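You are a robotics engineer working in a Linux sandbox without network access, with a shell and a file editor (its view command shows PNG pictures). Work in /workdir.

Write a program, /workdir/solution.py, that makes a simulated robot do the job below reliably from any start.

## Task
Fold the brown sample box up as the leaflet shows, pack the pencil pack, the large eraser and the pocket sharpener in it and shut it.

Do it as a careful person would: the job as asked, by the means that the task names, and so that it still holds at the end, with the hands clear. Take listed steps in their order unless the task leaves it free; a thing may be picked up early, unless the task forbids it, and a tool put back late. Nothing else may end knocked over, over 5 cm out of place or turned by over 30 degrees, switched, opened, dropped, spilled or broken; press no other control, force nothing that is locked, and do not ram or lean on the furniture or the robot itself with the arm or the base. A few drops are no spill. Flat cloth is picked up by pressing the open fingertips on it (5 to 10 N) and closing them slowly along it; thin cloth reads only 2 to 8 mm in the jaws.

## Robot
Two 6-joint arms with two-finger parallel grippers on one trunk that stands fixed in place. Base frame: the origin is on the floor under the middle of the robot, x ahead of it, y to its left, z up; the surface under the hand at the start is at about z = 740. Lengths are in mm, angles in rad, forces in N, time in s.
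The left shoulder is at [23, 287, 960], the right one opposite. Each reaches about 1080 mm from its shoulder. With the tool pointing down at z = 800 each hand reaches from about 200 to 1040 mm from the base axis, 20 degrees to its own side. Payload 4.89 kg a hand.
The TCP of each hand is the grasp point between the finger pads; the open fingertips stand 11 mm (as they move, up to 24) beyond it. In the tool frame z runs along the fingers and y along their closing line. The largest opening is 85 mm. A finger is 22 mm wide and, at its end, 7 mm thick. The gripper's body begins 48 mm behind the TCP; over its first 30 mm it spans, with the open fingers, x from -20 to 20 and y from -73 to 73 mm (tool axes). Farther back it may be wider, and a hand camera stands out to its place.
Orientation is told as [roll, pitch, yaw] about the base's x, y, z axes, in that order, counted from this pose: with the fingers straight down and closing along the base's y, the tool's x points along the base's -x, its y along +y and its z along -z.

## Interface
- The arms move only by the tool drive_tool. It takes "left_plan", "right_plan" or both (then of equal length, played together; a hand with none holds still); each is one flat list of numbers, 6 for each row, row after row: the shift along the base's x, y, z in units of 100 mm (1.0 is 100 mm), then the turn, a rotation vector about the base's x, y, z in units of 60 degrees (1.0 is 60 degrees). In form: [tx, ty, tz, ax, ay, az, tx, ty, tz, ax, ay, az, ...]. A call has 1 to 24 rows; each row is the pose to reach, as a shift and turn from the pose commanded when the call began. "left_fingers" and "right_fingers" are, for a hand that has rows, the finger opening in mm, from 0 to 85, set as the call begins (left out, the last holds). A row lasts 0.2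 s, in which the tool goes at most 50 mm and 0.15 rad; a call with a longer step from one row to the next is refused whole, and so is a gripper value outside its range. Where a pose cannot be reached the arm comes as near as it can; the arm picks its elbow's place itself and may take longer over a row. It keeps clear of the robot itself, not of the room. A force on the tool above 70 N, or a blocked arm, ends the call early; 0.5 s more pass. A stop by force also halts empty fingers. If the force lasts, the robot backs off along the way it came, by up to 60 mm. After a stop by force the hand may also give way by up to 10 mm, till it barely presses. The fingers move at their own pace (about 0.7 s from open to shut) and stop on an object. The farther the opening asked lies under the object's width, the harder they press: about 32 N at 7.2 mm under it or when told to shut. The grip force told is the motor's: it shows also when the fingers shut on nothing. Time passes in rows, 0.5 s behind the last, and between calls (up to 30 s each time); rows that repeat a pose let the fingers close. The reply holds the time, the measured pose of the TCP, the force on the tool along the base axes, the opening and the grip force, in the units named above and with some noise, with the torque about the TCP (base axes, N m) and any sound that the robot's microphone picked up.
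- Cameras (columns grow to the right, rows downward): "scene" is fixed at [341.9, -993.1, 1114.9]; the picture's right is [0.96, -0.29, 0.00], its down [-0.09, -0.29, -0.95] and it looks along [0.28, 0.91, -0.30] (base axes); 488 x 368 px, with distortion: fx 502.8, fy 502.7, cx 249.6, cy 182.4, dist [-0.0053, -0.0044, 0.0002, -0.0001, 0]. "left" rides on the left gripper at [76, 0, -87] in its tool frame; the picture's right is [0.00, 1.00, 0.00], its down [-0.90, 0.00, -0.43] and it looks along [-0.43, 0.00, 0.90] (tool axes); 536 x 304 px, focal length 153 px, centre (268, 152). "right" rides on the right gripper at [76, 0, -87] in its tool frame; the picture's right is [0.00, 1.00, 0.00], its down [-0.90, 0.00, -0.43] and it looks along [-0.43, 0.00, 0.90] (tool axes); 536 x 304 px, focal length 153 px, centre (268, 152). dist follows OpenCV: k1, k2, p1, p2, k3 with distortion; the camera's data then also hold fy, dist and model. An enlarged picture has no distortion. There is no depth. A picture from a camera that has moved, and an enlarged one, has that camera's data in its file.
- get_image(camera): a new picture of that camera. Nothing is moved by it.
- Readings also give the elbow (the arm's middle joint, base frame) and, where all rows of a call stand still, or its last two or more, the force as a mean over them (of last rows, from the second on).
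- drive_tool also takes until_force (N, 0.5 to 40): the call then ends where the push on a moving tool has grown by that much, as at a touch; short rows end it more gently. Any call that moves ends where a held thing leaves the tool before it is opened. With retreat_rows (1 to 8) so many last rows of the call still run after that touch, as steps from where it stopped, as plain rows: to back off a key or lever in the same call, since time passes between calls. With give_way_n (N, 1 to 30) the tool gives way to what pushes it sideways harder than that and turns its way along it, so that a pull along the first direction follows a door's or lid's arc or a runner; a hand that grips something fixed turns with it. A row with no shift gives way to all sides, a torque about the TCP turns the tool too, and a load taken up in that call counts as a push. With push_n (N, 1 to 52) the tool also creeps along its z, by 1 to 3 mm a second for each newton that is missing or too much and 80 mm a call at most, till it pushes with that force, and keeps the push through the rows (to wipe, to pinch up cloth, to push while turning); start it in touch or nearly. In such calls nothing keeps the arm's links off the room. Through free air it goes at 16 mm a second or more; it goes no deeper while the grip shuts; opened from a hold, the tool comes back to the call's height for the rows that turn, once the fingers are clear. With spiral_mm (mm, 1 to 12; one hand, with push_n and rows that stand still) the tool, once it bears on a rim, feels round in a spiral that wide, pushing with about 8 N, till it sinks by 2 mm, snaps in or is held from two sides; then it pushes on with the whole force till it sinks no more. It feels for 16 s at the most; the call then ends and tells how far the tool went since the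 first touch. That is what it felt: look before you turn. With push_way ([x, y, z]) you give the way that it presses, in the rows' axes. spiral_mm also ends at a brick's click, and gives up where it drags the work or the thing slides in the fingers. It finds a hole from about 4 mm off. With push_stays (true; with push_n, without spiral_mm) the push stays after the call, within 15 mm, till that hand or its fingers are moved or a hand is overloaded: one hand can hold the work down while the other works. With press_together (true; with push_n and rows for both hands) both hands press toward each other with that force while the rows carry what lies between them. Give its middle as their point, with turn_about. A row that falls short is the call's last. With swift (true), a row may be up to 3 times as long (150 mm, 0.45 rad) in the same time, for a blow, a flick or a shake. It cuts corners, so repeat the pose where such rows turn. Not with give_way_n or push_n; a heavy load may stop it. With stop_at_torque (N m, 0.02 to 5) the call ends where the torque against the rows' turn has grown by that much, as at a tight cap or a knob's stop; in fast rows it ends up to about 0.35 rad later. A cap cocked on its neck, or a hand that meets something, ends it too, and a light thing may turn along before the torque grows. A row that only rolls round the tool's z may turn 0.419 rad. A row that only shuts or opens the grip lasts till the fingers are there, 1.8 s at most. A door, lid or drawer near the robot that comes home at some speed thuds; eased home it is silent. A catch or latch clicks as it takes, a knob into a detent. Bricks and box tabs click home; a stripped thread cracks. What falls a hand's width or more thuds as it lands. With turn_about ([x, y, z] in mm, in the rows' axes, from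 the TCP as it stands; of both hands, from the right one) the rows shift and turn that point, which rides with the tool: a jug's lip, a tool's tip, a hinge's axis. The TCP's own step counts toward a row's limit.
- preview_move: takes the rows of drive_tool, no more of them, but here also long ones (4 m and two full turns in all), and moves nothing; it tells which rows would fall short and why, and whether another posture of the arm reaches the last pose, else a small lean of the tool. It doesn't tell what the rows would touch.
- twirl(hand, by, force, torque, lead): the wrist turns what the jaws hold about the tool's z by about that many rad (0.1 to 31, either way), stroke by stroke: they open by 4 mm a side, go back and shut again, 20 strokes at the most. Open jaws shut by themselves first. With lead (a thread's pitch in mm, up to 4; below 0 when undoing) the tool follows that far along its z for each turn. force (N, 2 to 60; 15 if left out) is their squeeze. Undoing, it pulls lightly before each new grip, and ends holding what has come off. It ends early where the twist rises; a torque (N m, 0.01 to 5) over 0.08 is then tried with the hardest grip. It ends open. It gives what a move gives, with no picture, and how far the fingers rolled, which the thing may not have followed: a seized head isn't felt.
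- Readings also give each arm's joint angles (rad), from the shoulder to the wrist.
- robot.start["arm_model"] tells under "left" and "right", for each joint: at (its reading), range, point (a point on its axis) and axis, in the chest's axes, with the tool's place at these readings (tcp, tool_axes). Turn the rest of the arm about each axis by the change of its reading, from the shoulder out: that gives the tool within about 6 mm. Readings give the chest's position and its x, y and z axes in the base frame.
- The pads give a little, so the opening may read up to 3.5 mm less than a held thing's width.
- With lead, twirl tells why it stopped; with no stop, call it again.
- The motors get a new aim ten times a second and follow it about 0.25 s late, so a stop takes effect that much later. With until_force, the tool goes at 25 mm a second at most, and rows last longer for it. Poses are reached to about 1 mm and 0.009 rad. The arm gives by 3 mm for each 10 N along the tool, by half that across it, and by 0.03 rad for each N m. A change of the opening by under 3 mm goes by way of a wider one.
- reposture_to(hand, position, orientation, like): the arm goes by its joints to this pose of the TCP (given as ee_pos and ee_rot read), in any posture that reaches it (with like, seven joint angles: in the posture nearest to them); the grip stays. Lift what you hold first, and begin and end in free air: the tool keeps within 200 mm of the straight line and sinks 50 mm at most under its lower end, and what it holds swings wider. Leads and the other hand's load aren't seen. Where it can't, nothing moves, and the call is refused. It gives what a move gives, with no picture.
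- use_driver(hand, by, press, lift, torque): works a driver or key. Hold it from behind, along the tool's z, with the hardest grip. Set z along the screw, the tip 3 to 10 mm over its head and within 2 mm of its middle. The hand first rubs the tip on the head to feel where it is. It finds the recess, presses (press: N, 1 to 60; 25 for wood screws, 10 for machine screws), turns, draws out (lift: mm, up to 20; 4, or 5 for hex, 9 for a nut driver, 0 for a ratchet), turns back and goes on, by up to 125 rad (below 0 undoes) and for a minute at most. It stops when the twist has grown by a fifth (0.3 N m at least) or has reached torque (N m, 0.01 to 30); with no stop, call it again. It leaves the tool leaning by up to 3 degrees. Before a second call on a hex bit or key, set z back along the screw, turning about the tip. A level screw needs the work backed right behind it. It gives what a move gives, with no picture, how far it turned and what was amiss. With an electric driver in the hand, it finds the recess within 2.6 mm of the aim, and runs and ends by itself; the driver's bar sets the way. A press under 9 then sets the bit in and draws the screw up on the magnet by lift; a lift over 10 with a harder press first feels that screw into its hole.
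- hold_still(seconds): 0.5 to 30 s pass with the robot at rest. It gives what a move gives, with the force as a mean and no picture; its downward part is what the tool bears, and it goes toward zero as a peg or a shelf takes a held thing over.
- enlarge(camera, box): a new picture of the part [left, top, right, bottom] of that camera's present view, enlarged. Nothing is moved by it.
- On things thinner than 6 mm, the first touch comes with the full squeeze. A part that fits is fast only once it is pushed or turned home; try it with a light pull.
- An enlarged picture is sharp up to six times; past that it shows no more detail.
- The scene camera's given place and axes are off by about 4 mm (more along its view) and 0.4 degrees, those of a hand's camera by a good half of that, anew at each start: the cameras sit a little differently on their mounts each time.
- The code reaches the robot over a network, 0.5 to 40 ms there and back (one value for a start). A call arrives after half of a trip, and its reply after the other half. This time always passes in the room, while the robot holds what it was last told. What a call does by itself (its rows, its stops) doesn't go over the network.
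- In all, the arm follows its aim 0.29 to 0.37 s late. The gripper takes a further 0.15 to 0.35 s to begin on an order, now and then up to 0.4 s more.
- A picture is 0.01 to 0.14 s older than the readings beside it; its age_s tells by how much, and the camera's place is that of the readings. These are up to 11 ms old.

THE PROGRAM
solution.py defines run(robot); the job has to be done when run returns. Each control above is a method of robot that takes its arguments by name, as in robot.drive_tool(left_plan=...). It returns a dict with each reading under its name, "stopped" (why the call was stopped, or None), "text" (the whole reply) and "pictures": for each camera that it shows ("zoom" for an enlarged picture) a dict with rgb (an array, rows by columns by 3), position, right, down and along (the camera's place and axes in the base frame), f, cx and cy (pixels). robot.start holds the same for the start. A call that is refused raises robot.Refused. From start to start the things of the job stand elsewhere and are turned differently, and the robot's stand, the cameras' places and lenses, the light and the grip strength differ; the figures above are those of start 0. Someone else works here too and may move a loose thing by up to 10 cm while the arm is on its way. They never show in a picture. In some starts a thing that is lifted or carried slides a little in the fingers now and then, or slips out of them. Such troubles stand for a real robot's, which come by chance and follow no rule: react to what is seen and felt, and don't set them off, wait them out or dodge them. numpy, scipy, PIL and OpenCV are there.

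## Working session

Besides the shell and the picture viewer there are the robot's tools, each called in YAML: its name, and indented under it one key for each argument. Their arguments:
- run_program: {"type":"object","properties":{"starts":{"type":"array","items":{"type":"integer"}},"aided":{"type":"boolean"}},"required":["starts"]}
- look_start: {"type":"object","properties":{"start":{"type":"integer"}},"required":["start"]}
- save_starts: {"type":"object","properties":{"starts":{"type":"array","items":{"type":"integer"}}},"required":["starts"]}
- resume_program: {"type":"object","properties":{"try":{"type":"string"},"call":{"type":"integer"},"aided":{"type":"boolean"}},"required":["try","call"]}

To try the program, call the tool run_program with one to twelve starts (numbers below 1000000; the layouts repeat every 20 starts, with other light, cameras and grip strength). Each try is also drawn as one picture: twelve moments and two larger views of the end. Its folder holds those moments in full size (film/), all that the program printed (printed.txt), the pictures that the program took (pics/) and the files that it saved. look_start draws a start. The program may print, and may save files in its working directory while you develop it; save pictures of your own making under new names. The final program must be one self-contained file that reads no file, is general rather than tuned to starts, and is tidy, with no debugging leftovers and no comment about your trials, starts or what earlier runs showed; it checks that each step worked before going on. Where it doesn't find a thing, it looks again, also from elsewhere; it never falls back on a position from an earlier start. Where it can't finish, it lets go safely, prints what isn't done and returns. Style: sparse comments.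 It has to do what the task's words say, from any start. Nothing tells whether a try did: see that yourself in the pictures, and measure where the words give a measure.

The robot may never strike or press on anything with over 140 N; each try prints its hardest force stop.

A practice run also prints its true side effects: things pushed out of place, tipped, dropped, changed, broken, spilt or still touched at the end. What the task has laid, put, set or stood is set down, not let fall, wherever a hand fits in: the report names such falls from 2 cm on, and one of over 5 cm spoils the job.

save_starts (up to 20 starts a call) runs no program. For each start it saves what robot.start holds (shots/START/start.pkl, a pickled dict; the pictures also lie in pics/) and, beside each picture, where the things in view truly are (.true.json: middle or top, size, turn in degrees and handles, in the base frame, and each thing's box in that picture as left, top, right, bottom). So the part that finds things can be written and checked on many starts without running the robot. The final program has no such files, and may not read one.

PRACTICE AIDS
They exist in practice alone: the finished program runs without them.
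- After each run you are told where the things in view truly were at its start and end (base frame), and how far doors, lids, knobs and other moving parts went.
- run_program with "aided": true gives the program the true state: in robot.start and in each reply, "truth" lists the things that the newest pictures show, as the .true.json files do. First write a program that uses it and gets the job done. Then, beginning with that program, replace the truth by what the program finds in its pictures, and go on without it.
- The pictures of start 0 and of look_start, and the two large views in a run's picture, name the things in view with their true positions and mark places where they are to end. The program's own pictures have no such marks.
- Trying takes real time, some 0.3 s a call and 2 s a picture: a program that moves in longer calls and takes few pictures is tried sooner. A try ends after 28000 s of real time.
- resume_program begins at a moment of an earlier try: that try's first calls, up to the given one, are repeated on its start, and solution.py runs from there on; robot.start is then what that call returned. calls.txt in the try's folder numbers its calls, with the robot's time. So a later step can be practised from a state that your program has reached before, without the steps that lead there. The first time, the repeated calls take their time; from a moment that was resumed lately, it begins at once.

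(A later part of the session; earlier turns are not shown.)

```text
truly, at the start (base frame, mm): brown sample box middle [605.0, -81.0, 741.0], turned -4.0 degrees; pencil pack middle [791.0, -378.0, 748.0], turned 56.0 degrees; brown sample box inside top [605.0, -80.0, 743.0], turned -4.0 degrees; large eraser middle [654.0, 331.0, 748.0], turned 150.0 degrees; pocket sharpener middle [718.0, 409.0, 749.0], turned -174.0 degrees; brown sample box lid flap middle [628.0, 220.0, 741.0], turned to 0.0 degrees (shut 90.0, open 0.0); brown sample box lid middle [621.0, 124.0, 741.0], turned to 0.0 degrees (shut 90.0, open 0.0); brown sample box inner wall middle [592.0, -241.0, 741.0], turned to -0.0 degrees (shut 90.0, open 0.0); brown sample box left lid wing middle [493.0, 137.0, 741.0], turned to 0.0 degrees (shut 90.0, open 0.0); brown sample box wall top middle [595.0, -214.0, 741.0], turned to -0.0 degrees (shut 90.0, open 0.0); brown sample box right front ear middle [734.0, -199.0, 741.0], turned to -0.0 degrees (shut 90.0, open 0.0); brown sample box front wall middle [597.0, -187.0, 741.0], turned to -0.0 degrees (shut 90.0, open 0.0); brown sample box right lid wing middle [748.0, 118.0, 741.0], turned to 0.0 degrees (shut 90.0, open 0.0); brown sample box back wall middle [613.0, 24.0, 741.0], turned to -0.0 degrees (shut 90.0, open 0.0); brown sample box left back ear middle [475.0, 34.0, 741.0], turned to 0.0 degrees (shut 90.0, open 0.0); brown sample box right side middle [743.0, -92.0, 741.0], turned to 0.0 degrees (shut 90.0, open 0.0)
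truly, at the end (base frame, mm): brown sample box middle [606.0, -84.0, 741.0], turned -5.0 degrees; pencil pack middle [610.0, -43.0, 751.0], turned -6.0 degrees; brown sample box inside top [606.0, -83.0, 743.0], turned -5.0 degrees; large eraser middle [559.0, -99.0, 751.0], turned 84.0 degrees; pocket sharpener middle [625.0, -104.0, 752.0], turned 85.0 degrees; brown sample box wall top middle [599.0, -162.0, 790.0], turned to 87.1 degrees (shut 90.0, open 0.0); brown sample box lid flap middle [600.0, -155.0, 770.0], turned to 86.4 degrees (shut 90.0, open 0.0); brown sample box front wall middle [599.0, -166.0, 766.0], turned to 89.5 degrees (shut 90.0, open 0.0); brown sample box inner wall middle [599.0, -159.0, 766.0], turned to 93.2 degrees (shut 90.0, open 0.0); brown sample box lid middle [607.0, -78.0, 789.0], turned to 92.1 degrees (shut 90.0, open 0.0); brown sample box right front ear middle [684.0, -170.0, 766.0], turned to 89.6 degrees (shut 90.0, open 0.0); brown sample box left front ear middle [514.0, -155.0, 766.0], turned to 89.6 degrees (shut 90.0, open 0.0); brown sample box back wall middle [614.0, -2.0, 766.0], turned to 88.0 degrees (shut 90.0, open 0.0); brown sample box right lid wing middle [716.0, -91.0, 771.0], turned to 88.8 degrees (shut 90.0, open 0.0); brown sample box left lid wing middle [498.0, -71.0, 771.0], turned to 90.5 degrees (shut 90.0, open 0.0); brown sample box right side middle [720.0, -95.0, 766.0], turned to 89.2 degrees (shut 90.0, open 0.0)
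truly, parts that move: brown sample box lid flap turns from 90 (shut) to 0 (open) degrees: 0 at the start, 0 to 102.9 on the way, 86.4 at the end; brown sample box lid turns from 90 (shut) to 0 (open) degrees: 0 at the start, -0.6 to 92.1 on the way, 92.1 at the end; brown sample box inner wall turns from 90 (shut) to 0 (open) degrees: -0 at the start, -0.3 to 124.4 on the way, 93.2 at the end; brown sample box left lid wing turns from 90 (shut) to 0 (open) degrees: 0 at the start, 0 to 154.2 on the way, 90.5 at the end; brown sample box wall top turns from 90 (shut) to 0 (open) degrees: -0 at the start, -0 to 87.3 on the way, 87.1 at the end; brown sample box right front ear turns from 90 (shut) to 0 (open) degrees: -0 at the start, -22.4 to 154.7 on the way, 89.6 at the end; brown sample box front wall turns from 90 (shut) to 0 (open) degrees: -0 at the start, -0.3 to 90.7 on the way, 89.5 at the end; brown sample box right lid wing turns from 90 (shut) to 0 (open) degrees: 0 at the start, 0 to 151.6 on the way, 88.8 at the end

start 1116: the program ran to its end; ended at 658 s after 365 calls; force stops 0; side effects: none; picture: runs/066_start1116/film.png
truly, at the start (base frame, mm): brown sample box middle [591.0, -147.0, 741.0], turned 11.0 degrees; pencil pack middle [669.0, -435.0, 748.0], turned -102.0 degrees; brown sample box inside top [591.0, -145.0, 743.0], turned 11.0 degrees; large eraser middle [559.0, 276.0, 748.0], turned 126.0 degrees; pocket sharpener middle [661.0, 259.0, 749.0], turned -175.0 degrees; brown sample box inner wall middle [621.0, -304.0, 741.0], turned to -0.0 degrees (shut 90.0, open 0.0); brown sample box left front ear middle [476.0, -278.0, 741.0], turned to -0.0 degrees (shut 90.0, open 0.0); brown sample box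 wall top middle [616.0, -278.0, 741.0], turned to -0.0 degrees (shut 90.0, open 0.0); brown sample box front wall middle [611.0, -251.0, 741.0], turned to -0.0 degrees (shut 90.0, open 0.0); brown sample box left side middle [455.0, -173.0, 741.0], turned to 0.0 degrees (shut 90.0, open 0.0); brown sample box lid flap middle [535.0, 150.0, 741.0], turned to 0.0 degrees (shut 90.0, open 0.0); brown sample box right front ear middle [747.0, -227.0, 741.0], turned to -0.0 degrees (shut 90.0, open 0.0); brown sample box lid middle [553.0, 56.0, 741.0], turned to 0.0 degrees (shut 90.0, open 0.0); brown sample box right lid wing middle [678.0, 83.0, 741.0], turned to 0.0 degrees (shut 90.0, open 0.0); brown sample box right side middle [727.0, -121.0, 741.0], turned to 0.0 degrees (shut 90.0, open 0.0); brown sample box left back ear middle [436.0, -69.0, 741.0], turned to 0.0 degrees (shut 90.0, open 0.0)
truly, at the end (base frame, mm): brown sample box middle [592.0, -149.0, 741.0], turned 10.0 degrees; pencil pack middle [582.0, -109.0, 751.0], turned -170.0 degrees; brown sample box inside top [592.0, -147.0, 743.0], turned 10.0 degrees; large eraser middle [550.0, -180.0, 751.0], turned 100.0 degrees; pocket sharpener middle [616.0, -167.0, 752.0], turned 100.0 degrees; brown sample box wall top middle [607.0, -226.0, 790.0], turned to 86.9 degrees (shut 90.0, open 0.0); brown sample box lid flap middle [605.0, -218.0, 770.0], turned to 85.5 degrees (shut 90.0, open 0.0); brown sample box front wall middle [607.0, -229.0, 766.0], turned to 89.5 degrees (shut 90.0, open 0.0); brown sample box inner wall middle [606.0, -223.0, 766.0], turned to 93.6 degrees (shut 90.0, open 0.0); brown sample box lid middle [591.0, -142.0, 789.0], turned to 92.7 degrees (shut 90.0, open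 0.0); brown sample box left front ear middle [523.0, -241.0, 766.0], turned to 89.6 degrees (shut 90.0, open 0.0); brown sample box right front ear middle [690.0, -210.0, 766.0], turned to 89.6 degrees (shut 90.0, open 0.0); brown sample box back wall middle [577.0, -67.0, 766.0], turned to 87.4 degrees (shut 90.0, open 0.0); brown sample box left lid wing middle [484.0, -165.0, 771.0], turned to 91.6 degrees (shut 90.0, open 0.0); brown sample box right lid wing middle [699.0, -125.0, 771.0], turned to 89.6 degrees (shut 90.0, open 0.0); brown sample box left side middle [480.0, -170.0, 766.0], turned to 89.2 degrees (shut 90.0, open 0.0)
truly, parts that move: brown sample box inner wall turns from 90 (shut) to 0 (open) degrees: -0 at the start, -0.1 to 124.3 on the way, 93.6 at the end; brown sample box left front ear turns from 90 (shut) to 0 (open) degrees: -0 at the start, -18.3 to 154.4 on the way, 89.6 at the end; brown sample box wall top turns from 90 (shut) to 0 (open) degrees: -0 at the start, -0 to 86.9 on the way, 86.9 at the end; brown sample box front wall turns from 90 (shut) to 0 (open) degrees: -0 at the start, -0.3 to 90.7 on the way, 89.5 at the end; brown sample box left side turns from 90 (shut) to 0 (open) degrees: 0 at the start, 0 to 142.7 on the way, 89.2 at the end; brown sample box lid flap turns from 90 (shut) to 0 (open) degrees: 0 at the start, 0 to 99.4 on the way, 85.5 at the end; brown sample box right front ear turns from 90 (shut) to 0 (open) degrees: -0 at the start, -26.1 to 157.8 on the way, 89.6 at the end; brown sample box lid turns from 90 (shut) to 0 (open) degrees: 0 at the start, -0.6 to 92.7 on the way, 92.7 at the end

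start 1217: the program ran to its end; ended at 666 s after 355 calls; force stops 0; side effects: none; picture: runs/066_start1217/film.png
truly, at the start (base frame, mm): brown sample box middle [562.0, 1.0, 741.0], turned -8.0 degrees; pencil pack middle [548.0, -368.0, 748.0], turned -6.0 degrees; brown sample box inside top [562.0, 2.0, 743.0], turned -8.0 degrees; large eraser middle [387.0, 268.0, 748.0], turned -108.0 degrees; pocket sharpener middle [708.0, 373.0, 749.0], turned -161.0 degrees; brown sample box wall top middle [545.0, -131.0, 741.0], turned to -0.0 degrees (shut 90.0, open 0.0); brown sample box front wall middle [548.0, -104.0, 741.0], turned to -0.0 degrees (shut 90.0, open 0.0); brown sample box inner wall middle [541.0, -158.0, 741.0], turned to -0.0 degrees (shut 90.0, open 0.0); brown sample box lid flap middle [602.0, 300.0, 741.0], turned to 0.0 degrees (shut 90.0, open 0.0); brown sample box right front ear middle [685.0, -124.0, 741.0], turned to -0.0 degrees (shut 90.0, open 0.0); brown sample box left front ear middle [411.0, -88.0, 741.0], turned to -0.0 degrees (shut 90.0, open 0.0); brown sample box lid middle [589.0, 205.0, 741.0], turned to 0.0 degrees (shut 90.0, open 0.0); brown sample box right side middle [699.0, -18.0, 741.0], turned to 0.0 degrees (shut 90.0, open 0.0); brown sample box left side middle [425.0, 19.0, 741.0], turned to 0.0 degrees (shut 90.0, open 0.0); brown sample box right lid wing middle [717.0, 191.0, 741.0], turned to 0.0 degrees (shut 90.0, open 0.0); brown sample box left lid wing middle [463.0, 225.0, 741.0], turned to 0.0 degrees (shut 90.0, open 0.0)
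truly, at the end (base frame, mm): brown sample box middle [563.0, -1.0, 741.0], turned -8.0 degrees; brown sample box inside top [563.0, 0.0, 743.0], turned -8.0 degrees; pocket sharpener middle [581.0, -24.0, 752.0], turned 83.0 degrees; brown sample box wall top middle [553.0, -79.0, 790.0], turned to 84.5 degrees (shut 90.0, open 0.0); brown sample box lid flap middle [553.0, -72.0, 770.0], turned to 87.0 degrees (shut 90.0, open 0.0); brown sample box front wall middle [552.0, -82.0, 766.0], turned to 89.5 degrees (shut 90.0, open 0.0); brown sample box inner wall middle [553.0, -76.0, 767.0], turned to 95.8 degrees (shut 90.0, open 0.0); brown sample box lid middle [564.0, 5.0, 790.0], turned to 91.7 degrees (shut 90.0, open 0.0); brown sample box right front ear middle [637.0, -90.0, 766.0], turned to 89.6 degrees (shut 90.0, open 0.0); brown sample box left front ear middle [468.0, -68.0, 766.0], turned to 89.6 degrees (shut 90.0, open 0.0); brown sample box back wall middle [574.0, 80.0, 766.0], turned to 88.3 degrees (shut 90.0, open 0.0); brown sample box right lid wing middle [672.0, -12.0, 771.0], turned to 89.8 degrees (shut 90.0, open 0.0); brown sample box left lid wing middle [455.0, 16.0, 771.0], turned to 91.7 degrees (shut 90.0, open 0.0); brown sample box right side middle [676.0, -16.0, 766.0], turned to 89.2 degrees (shut 90.0, open 0.0); brown sample box left side middle [449.0, 14.0, 766.0], turned to 89.2 degrees (shut 90.0, open 0.0); brown sample box left back ear middle [486.0, 88.0, 766.0], turned to 89.4 degrees (shut 90.0, open 0.0)
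truly, parts that move: brown sample box wall top turns from 90 (shut) to 0 (open) degrees: -0 at the start, -0 to 84.8 on the way, 84.5 at the end; brown sample box front wall turns from 90 (shut) to 0 (open) degrees: -0 at the start, -0.3 to 90.7 on the way, 89.5 at the end; brown sample box inner wall turns from 90 (shut) to 0 (open) degrees: -0 at the start, -0.1 to 125 on the way, 95.8 at the end; brown sample box lid flap turns from 90 (shut) to 0 (open) degrees: 0 at the start, 0 to 101.6 on the way, 87 at the end; brown sample box right front ear turns from 90 (shut) to 0 (open) degrees: -0 at the start, -22.3 to 159.3 on the way, 89.6 at the end; brown sample box left front ear turns from 90 (shut) to 0 (open) degrees: -0 at the start, -21.8 to 156 on the way, 89.6 at the end; brown sample box lid turns from 90 (shut) to 0 (open) degrees: 0 at the start, -0.6 to 91.7 on the way, 91.7 at the end; brown sample box right side turns from 90 (shut) to 0 (open) degrees: 0 at the start, 0 to 144.2 on the way, 89.2 at the end

start 1319: the program ran to its end; ended at 703 s after 382 calls; force stops 0; side effects: none; picture: runs/066_start1319/film.png
truly, at the start (base frame, mm): brown sample box middle [713.0, -54.0, 741.0], turned 5.0 degrees; pencil pack middle [704.0, -328.0, 748.0], turned 7.0 degrees; brown sample box inside top [713.0, -53.0, 743.0], turned 5.0 degrees; large eraser middle [802.0, 428.0, 748.0], turned 7.0 degrees; pocket sharpener middle [576.0, 322.0, 749.0], turned -148.0 degrees; brown sample box left front ear middle [586.0, -174.0, 741.0], turned to -0.0 degrees (shut 90.0, open 0.0); brown sample box inner wall middle [728.0, -214.0, 741.0], turned to -0.0 degrees (shut 90.0, open 0.0); brown sample box wall top middle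 [725.0, -187.0, 741.0], turned to -0.0 degrees (shut 90.0, open 0.0); brown sample box front wall middle [723.0, -160.0, 741.0], turned to -0.0 degrees (shut 90.0, open 0.0); brown sample box lid flap middle [686.0, 247.0, 741.0], turned to 0.0 degrees (shut 90.0, open 0.0); brown sample box left side middle [576.0, -67.0, 741.0], turned to 0.0 degrees (shut 90.0, open 0.0); brown sample box lid middle [695.0, 151.0, 741.0], turned to 0.0 degrees (shut 90.0, open 0.0); brown sample box left lid wing middle [567.0, 143.0, 741.0], turned to 0.0 degrees (shut 90.0, open 0.0); brown sample box right front ear middle [860.0, -149.0, 741.0], turned to -0.0 degrees (shut 90.0, open 0.0); brown sample box right lid wing middle [822.0, 166.0, 741.0], turned to 0.0 degrees (shut 90.0, open 0.0); brown sample box left back ear middle [566.0, 38.0, 741.0], turned to 0.0 degrees (shut 90.0, open 0.0)
truly, at the end (base frame, mm): brown sample box middle [716.0, -60.0, 741.0], turned 5.0 degrees; pencil pack middle [713.0, -16.0, 751.0], turned 5.0 degrees; brown sample box inside top [716.0, -58.0, 743.0], turned 5.0 degrees; large eraser middle [674.0, -85.0, 751.0], turned -85.0 degrees; pocket sharpener middle [738.0, -79.0, 752.0], turned 95.0 degrees; brown sample box wall top middle [723.0, -138.0, 790.0], turned to 85.9 degrees (shut 90.0, open 0.0); brown sample box lid flap middle [722.0, -130.0, 770.0], turned to 86.9 degrees (shut 90.0, open 0.0); brown sample box front wall middle [723.0, -141.0, 766.0], turned to 89.5 degrees (shut 90.0, open 0.0); brown sample box inner wall middle [722.0, -135.0, 766.0], turned to 94.4 degrees (shut 90.0, open 0.0); brown sample box lid middle [716.0, -53.0, 789.0], turned to 91.7 degrees (shut 90.0, open 0.0); brown sample box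 left front ear middle [638.0, -145.0, 766.0], turned to 89.6 degrees (shut 90.0, open 0.0); brown sample box right front ear middle [807.0, -131.0, 766.0], turned to 89.6 degrees (shut 90.0, open 0.0); brown sample box back wall middle [709.0, 22.0, 766.0], turned to 88.3 degrees (shut 90.0, open 0.0); brown sample box left lid wing middle [606.0, -66.0, 771.0], turned to 87.9 degrees (shut 90.0, open 0.0); brown sample box right lid wing middle [825.0, -47.0, 771.0], turned to 91.4 degrees (shut 90.0, open 0.0); brown sample box left side middle [602.0, -69.0, 766.0], turned to 89.2 degrees (shut 90.0, open 0.0)
truly, parts that move: brown sample box left front ear turns from 90 (shut) to 0 (open) degrees: -0 at the start, -12 to 157.4 on the way, 89.6 at the end; brown sample box inner wall turns from 90 (shut) to 0 (open) degrees: -0 at the start, -0 to 123.4 on the way, 94.4 at the end; brown sample box wall top turns from 90 (shut) to 0 (open) degrees: -0 at the start, -0 to 86.1 on the way, 85.9 at the end; brown sample box front wall turns from 90 (shut) to 0 (open) degrees: -0 at the start, -0.3 to 91.1 on the way, 89.5 at the end; brown sample box lid flap turns from 90 (shut) to 0 (open) degrees: 0 at the start, 0 to 104.2 on the way, 86.9 at the end; brown sample box left side turns from 90 (shut) to 0 (open) degrees: 0 at the start, 0 to 140.3 on the way, 89.2 at the end; brown sample box lid turns from 90 (shut) to 0 (open) degrees: 0 at the start, -0.7 to 91.7 on the way, 91.7 at the end; brown sample box left lid wing turns from 90 (shut) to 0 (open) degrees: 0 at the start, 0 to 149.9 on the way, 87.9 at the end
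```

```bash
cd /workdir; wc -c runs/066*/printed.txt | tail -13; ls runs/066_start301/pics | tail -16; for d in runs/066*; do echo -n "$(basename $d): $(ls $d/pics/*.png | wc -l) pics; "; done; echo; tail -5 runs/066_start301/calls.txt | cut -c1-250
```

```text
0 runs/066_start1014/printed.txt
0 runs/066_start1116/printed.txt
0 runs/066_start1217/printed.txt
0 runs/066_start1319/printed.txt
0 runs/066_start200/printed.txt
0 runs/066_start301/printed.txt
0 runs/066_start402/printed.txt
0 runs/066_start504/printed.txt
0 runs/066_start605/printed.txt
0 runs/066_start708/printed.txt
0 runs/066_start811/printed.txt
0 runs/066_start913/printed.txt
0 total
354_zoom.json
354_zoom.png
357_zoom.json
357_zoom.png
360_zoom.json
360_zoom.png
373_zoom.json
373_zoom.png
375_zoom.json
375_zoom.png
384_zoom.json
384_zoom.png
417_zoom.json
417_zoom.png
420_zoom.json
420_zoom.png
066_start1014: 41 pics; 066_start1116: 41 pics; 066_start1217: 41 pics; 066_start1319: 42 pics; 066_start200: 41 pics; 066_start301: 41 pics; 066_start402: 41 pics; 066_start504: 41 pics; 066_start605: 41 pics; 066_start708: 44 pics; 066_start811: 41 pics; 066_start913: 41 pics; 
367 682.4 s drive_tool
368 685.7 s drive_tool
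369 685.7 s enlarge
370 688.6 s drive_tool
371 688.6 s enlarge
```

```bash
cd /workdir; python3 - <<'E'
import glob,cv2,numpy as np
rows=[]
for s in (200,301,402,504,605,708,811,913,1014,1116,1217,1319):
    p=sorted(glob.glob(f'runs/066_start{s}/pics/*.png'))
    ims=[cv2.resize(cv2.imread(p[k]),(400,227),interpolation=cv2.INTER_AREA) for k in (-3,-2)]
    im=np.hstack(ims); cv2.putText(im,str(s),(5,22),0,0.8,(0,255,255),2); rows.append(im)
cv2.imwrite('view/v.png',np.vstack([np.hstack(rows[i:i+2]) for i in range(0,12,2)]))
E
for s in 1319 708 301 200; do echo $s $(awk '$4=="enlarge"{printf "%s:%d ", $1,$2}' runs/066_start$s/calls.txt); done
```

```text
1319 2:2 3:2 5:5 6:5 15:22 31:53 50:88 56:104 62:120 72:136 81:158 90:181 100:199 109:211 128:245 176:316 183:327 211:380 215:388 224:403 241:435 260:469 277:500 282:510 285:514 288:519 299:544 301:546 305:552 308:557 320:587 322:590 325:594 328:599 340:627 342:630 349:643 380:701 382:703
708 2:2 3:2 5:6 6:6 14:21 30:54 45:84 51:100 57:116 65:130 74:152 83:174 92:189 111:224 154:290 160:299 186:350 190:356 198:370 215:402 231:433 245:462 250:471 253:476 256:481 263:495 265:498 268:504 279:529 281:531 284:536 287:541 299:569 301:573 304:577 307:581 319:609 321:612 328:624 359:684 361:686
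301 2:2 3:2 5:6 6:6 14:21 32:55 52:91 58:107 64:124 73:139 82:162 91:183 102:201 122:236 167:303 174:314 203:368 207:374 215:387 230:417 248:450 263:479 268:489 271:493 274:498 286:526 288:528 292:535 295:540 307:568 309:572 312:576 315:581 327:607 329:611 337:626 369:685 371:688
200 2:2 3:2 5:5 6:6 15:21 30:52 48:84 54:100 60:117 69:131 78:153 87:176 96:191 116:226 159:289 166:299 192:348 196:355 205:368 221:399 237:429 251:457 256:466 259:471 262:476 274:502 276:504 279:510 282:516 294:545 296:548 299:552 302:557 314:584 316:587 323:600 353:656 355:658
```

View /workdir/view/v.png

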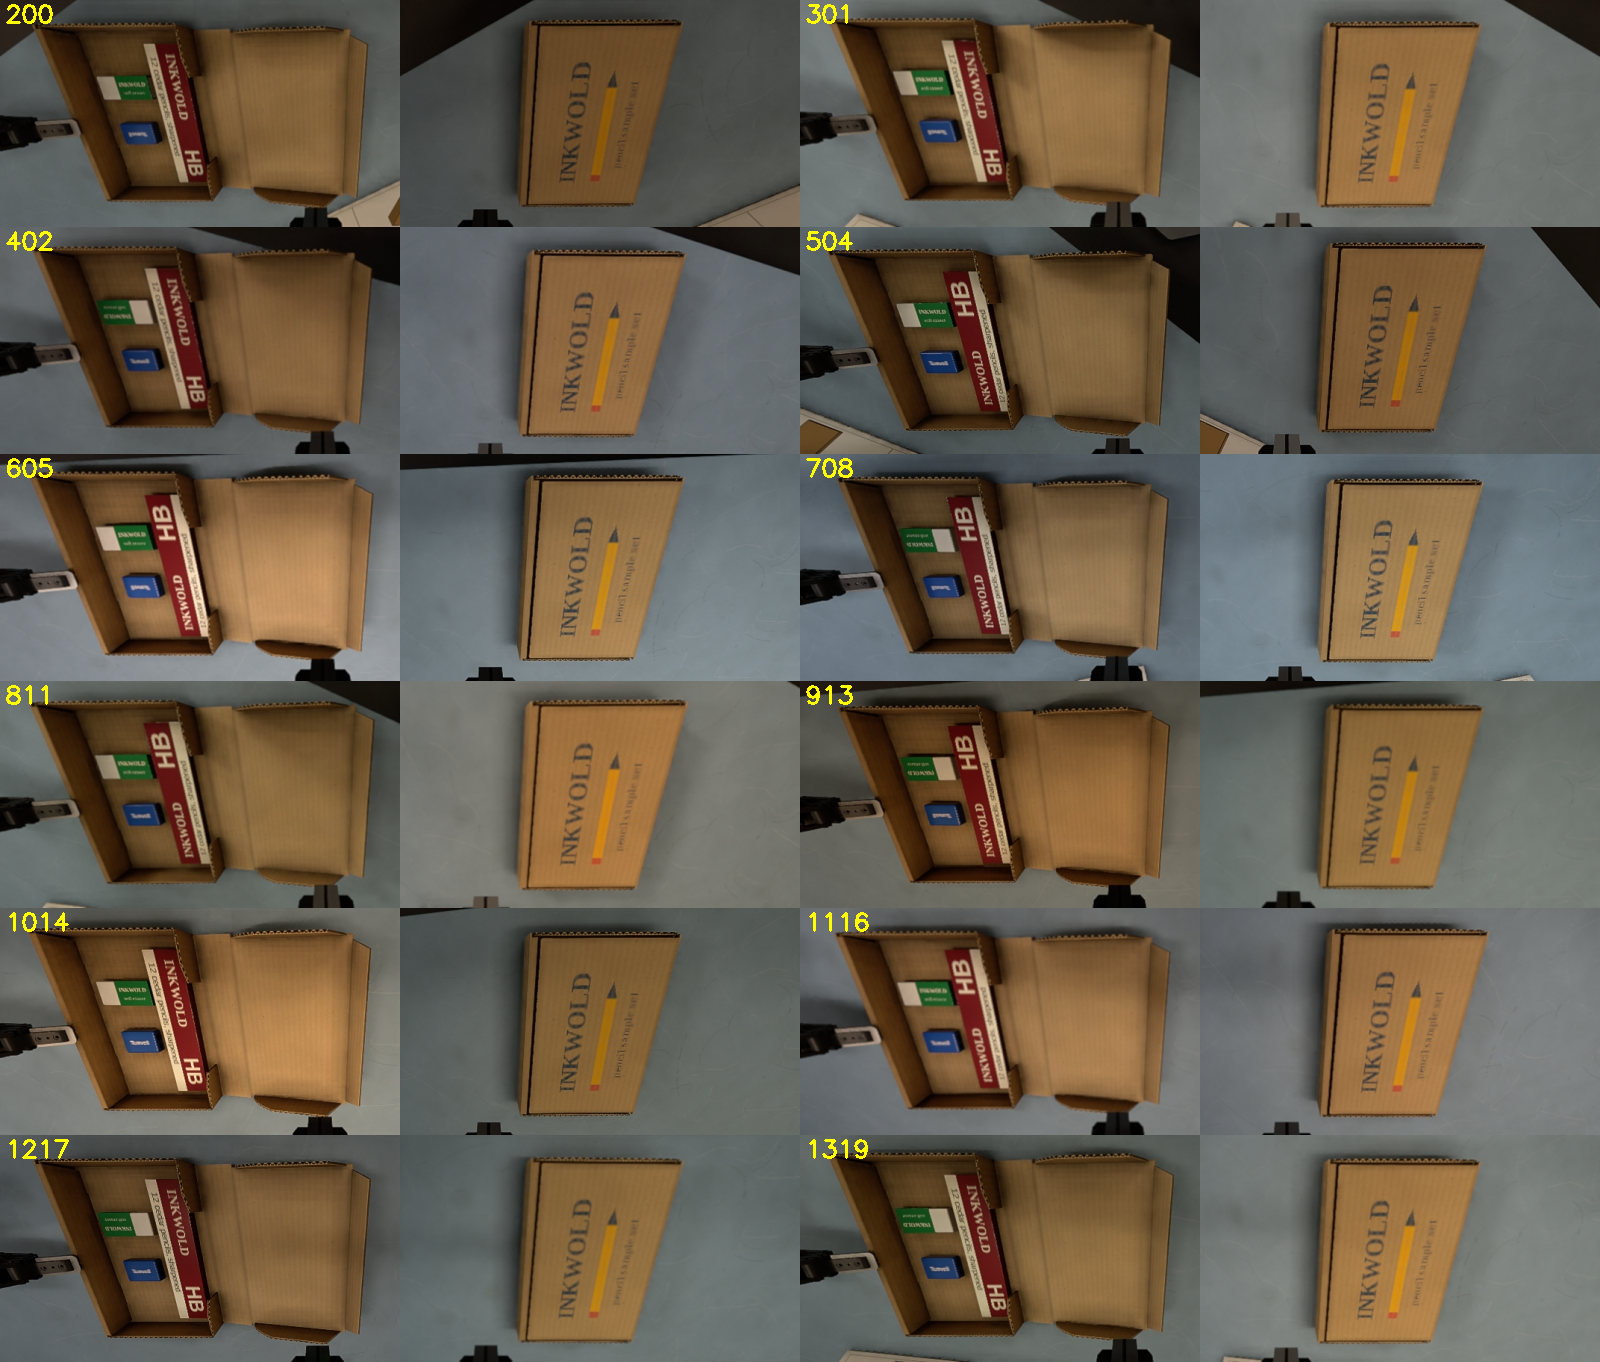

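```bash
cd /workdir; python3 - <<'E'
import glob,cv2,numpy as np
def strip(s,idx):
    p=sorted(glob.glob(f'runs/066_start{s}/pics/*zoom.png')); out=[]
    for k in idx:
        im=cv2.resize(cv2.imread(p[k]),(400,227),interpolation=cv2.INTER_AREA); cv2.putText(im,f'{s} #{k}',(5,22),0,0.7,(0,255,255),2); out.append(im)
    return np.hstack(out)
cv2.imwrite('view/v.png',np.vstack([strip(708,range(23,27)),strip(708,range(27,31)),strip(1319,range(11,15))]))
E
md5sum solution.py
```

```text
38dc70ff5e40148a8289ce328b61f3eb  solution.py
```

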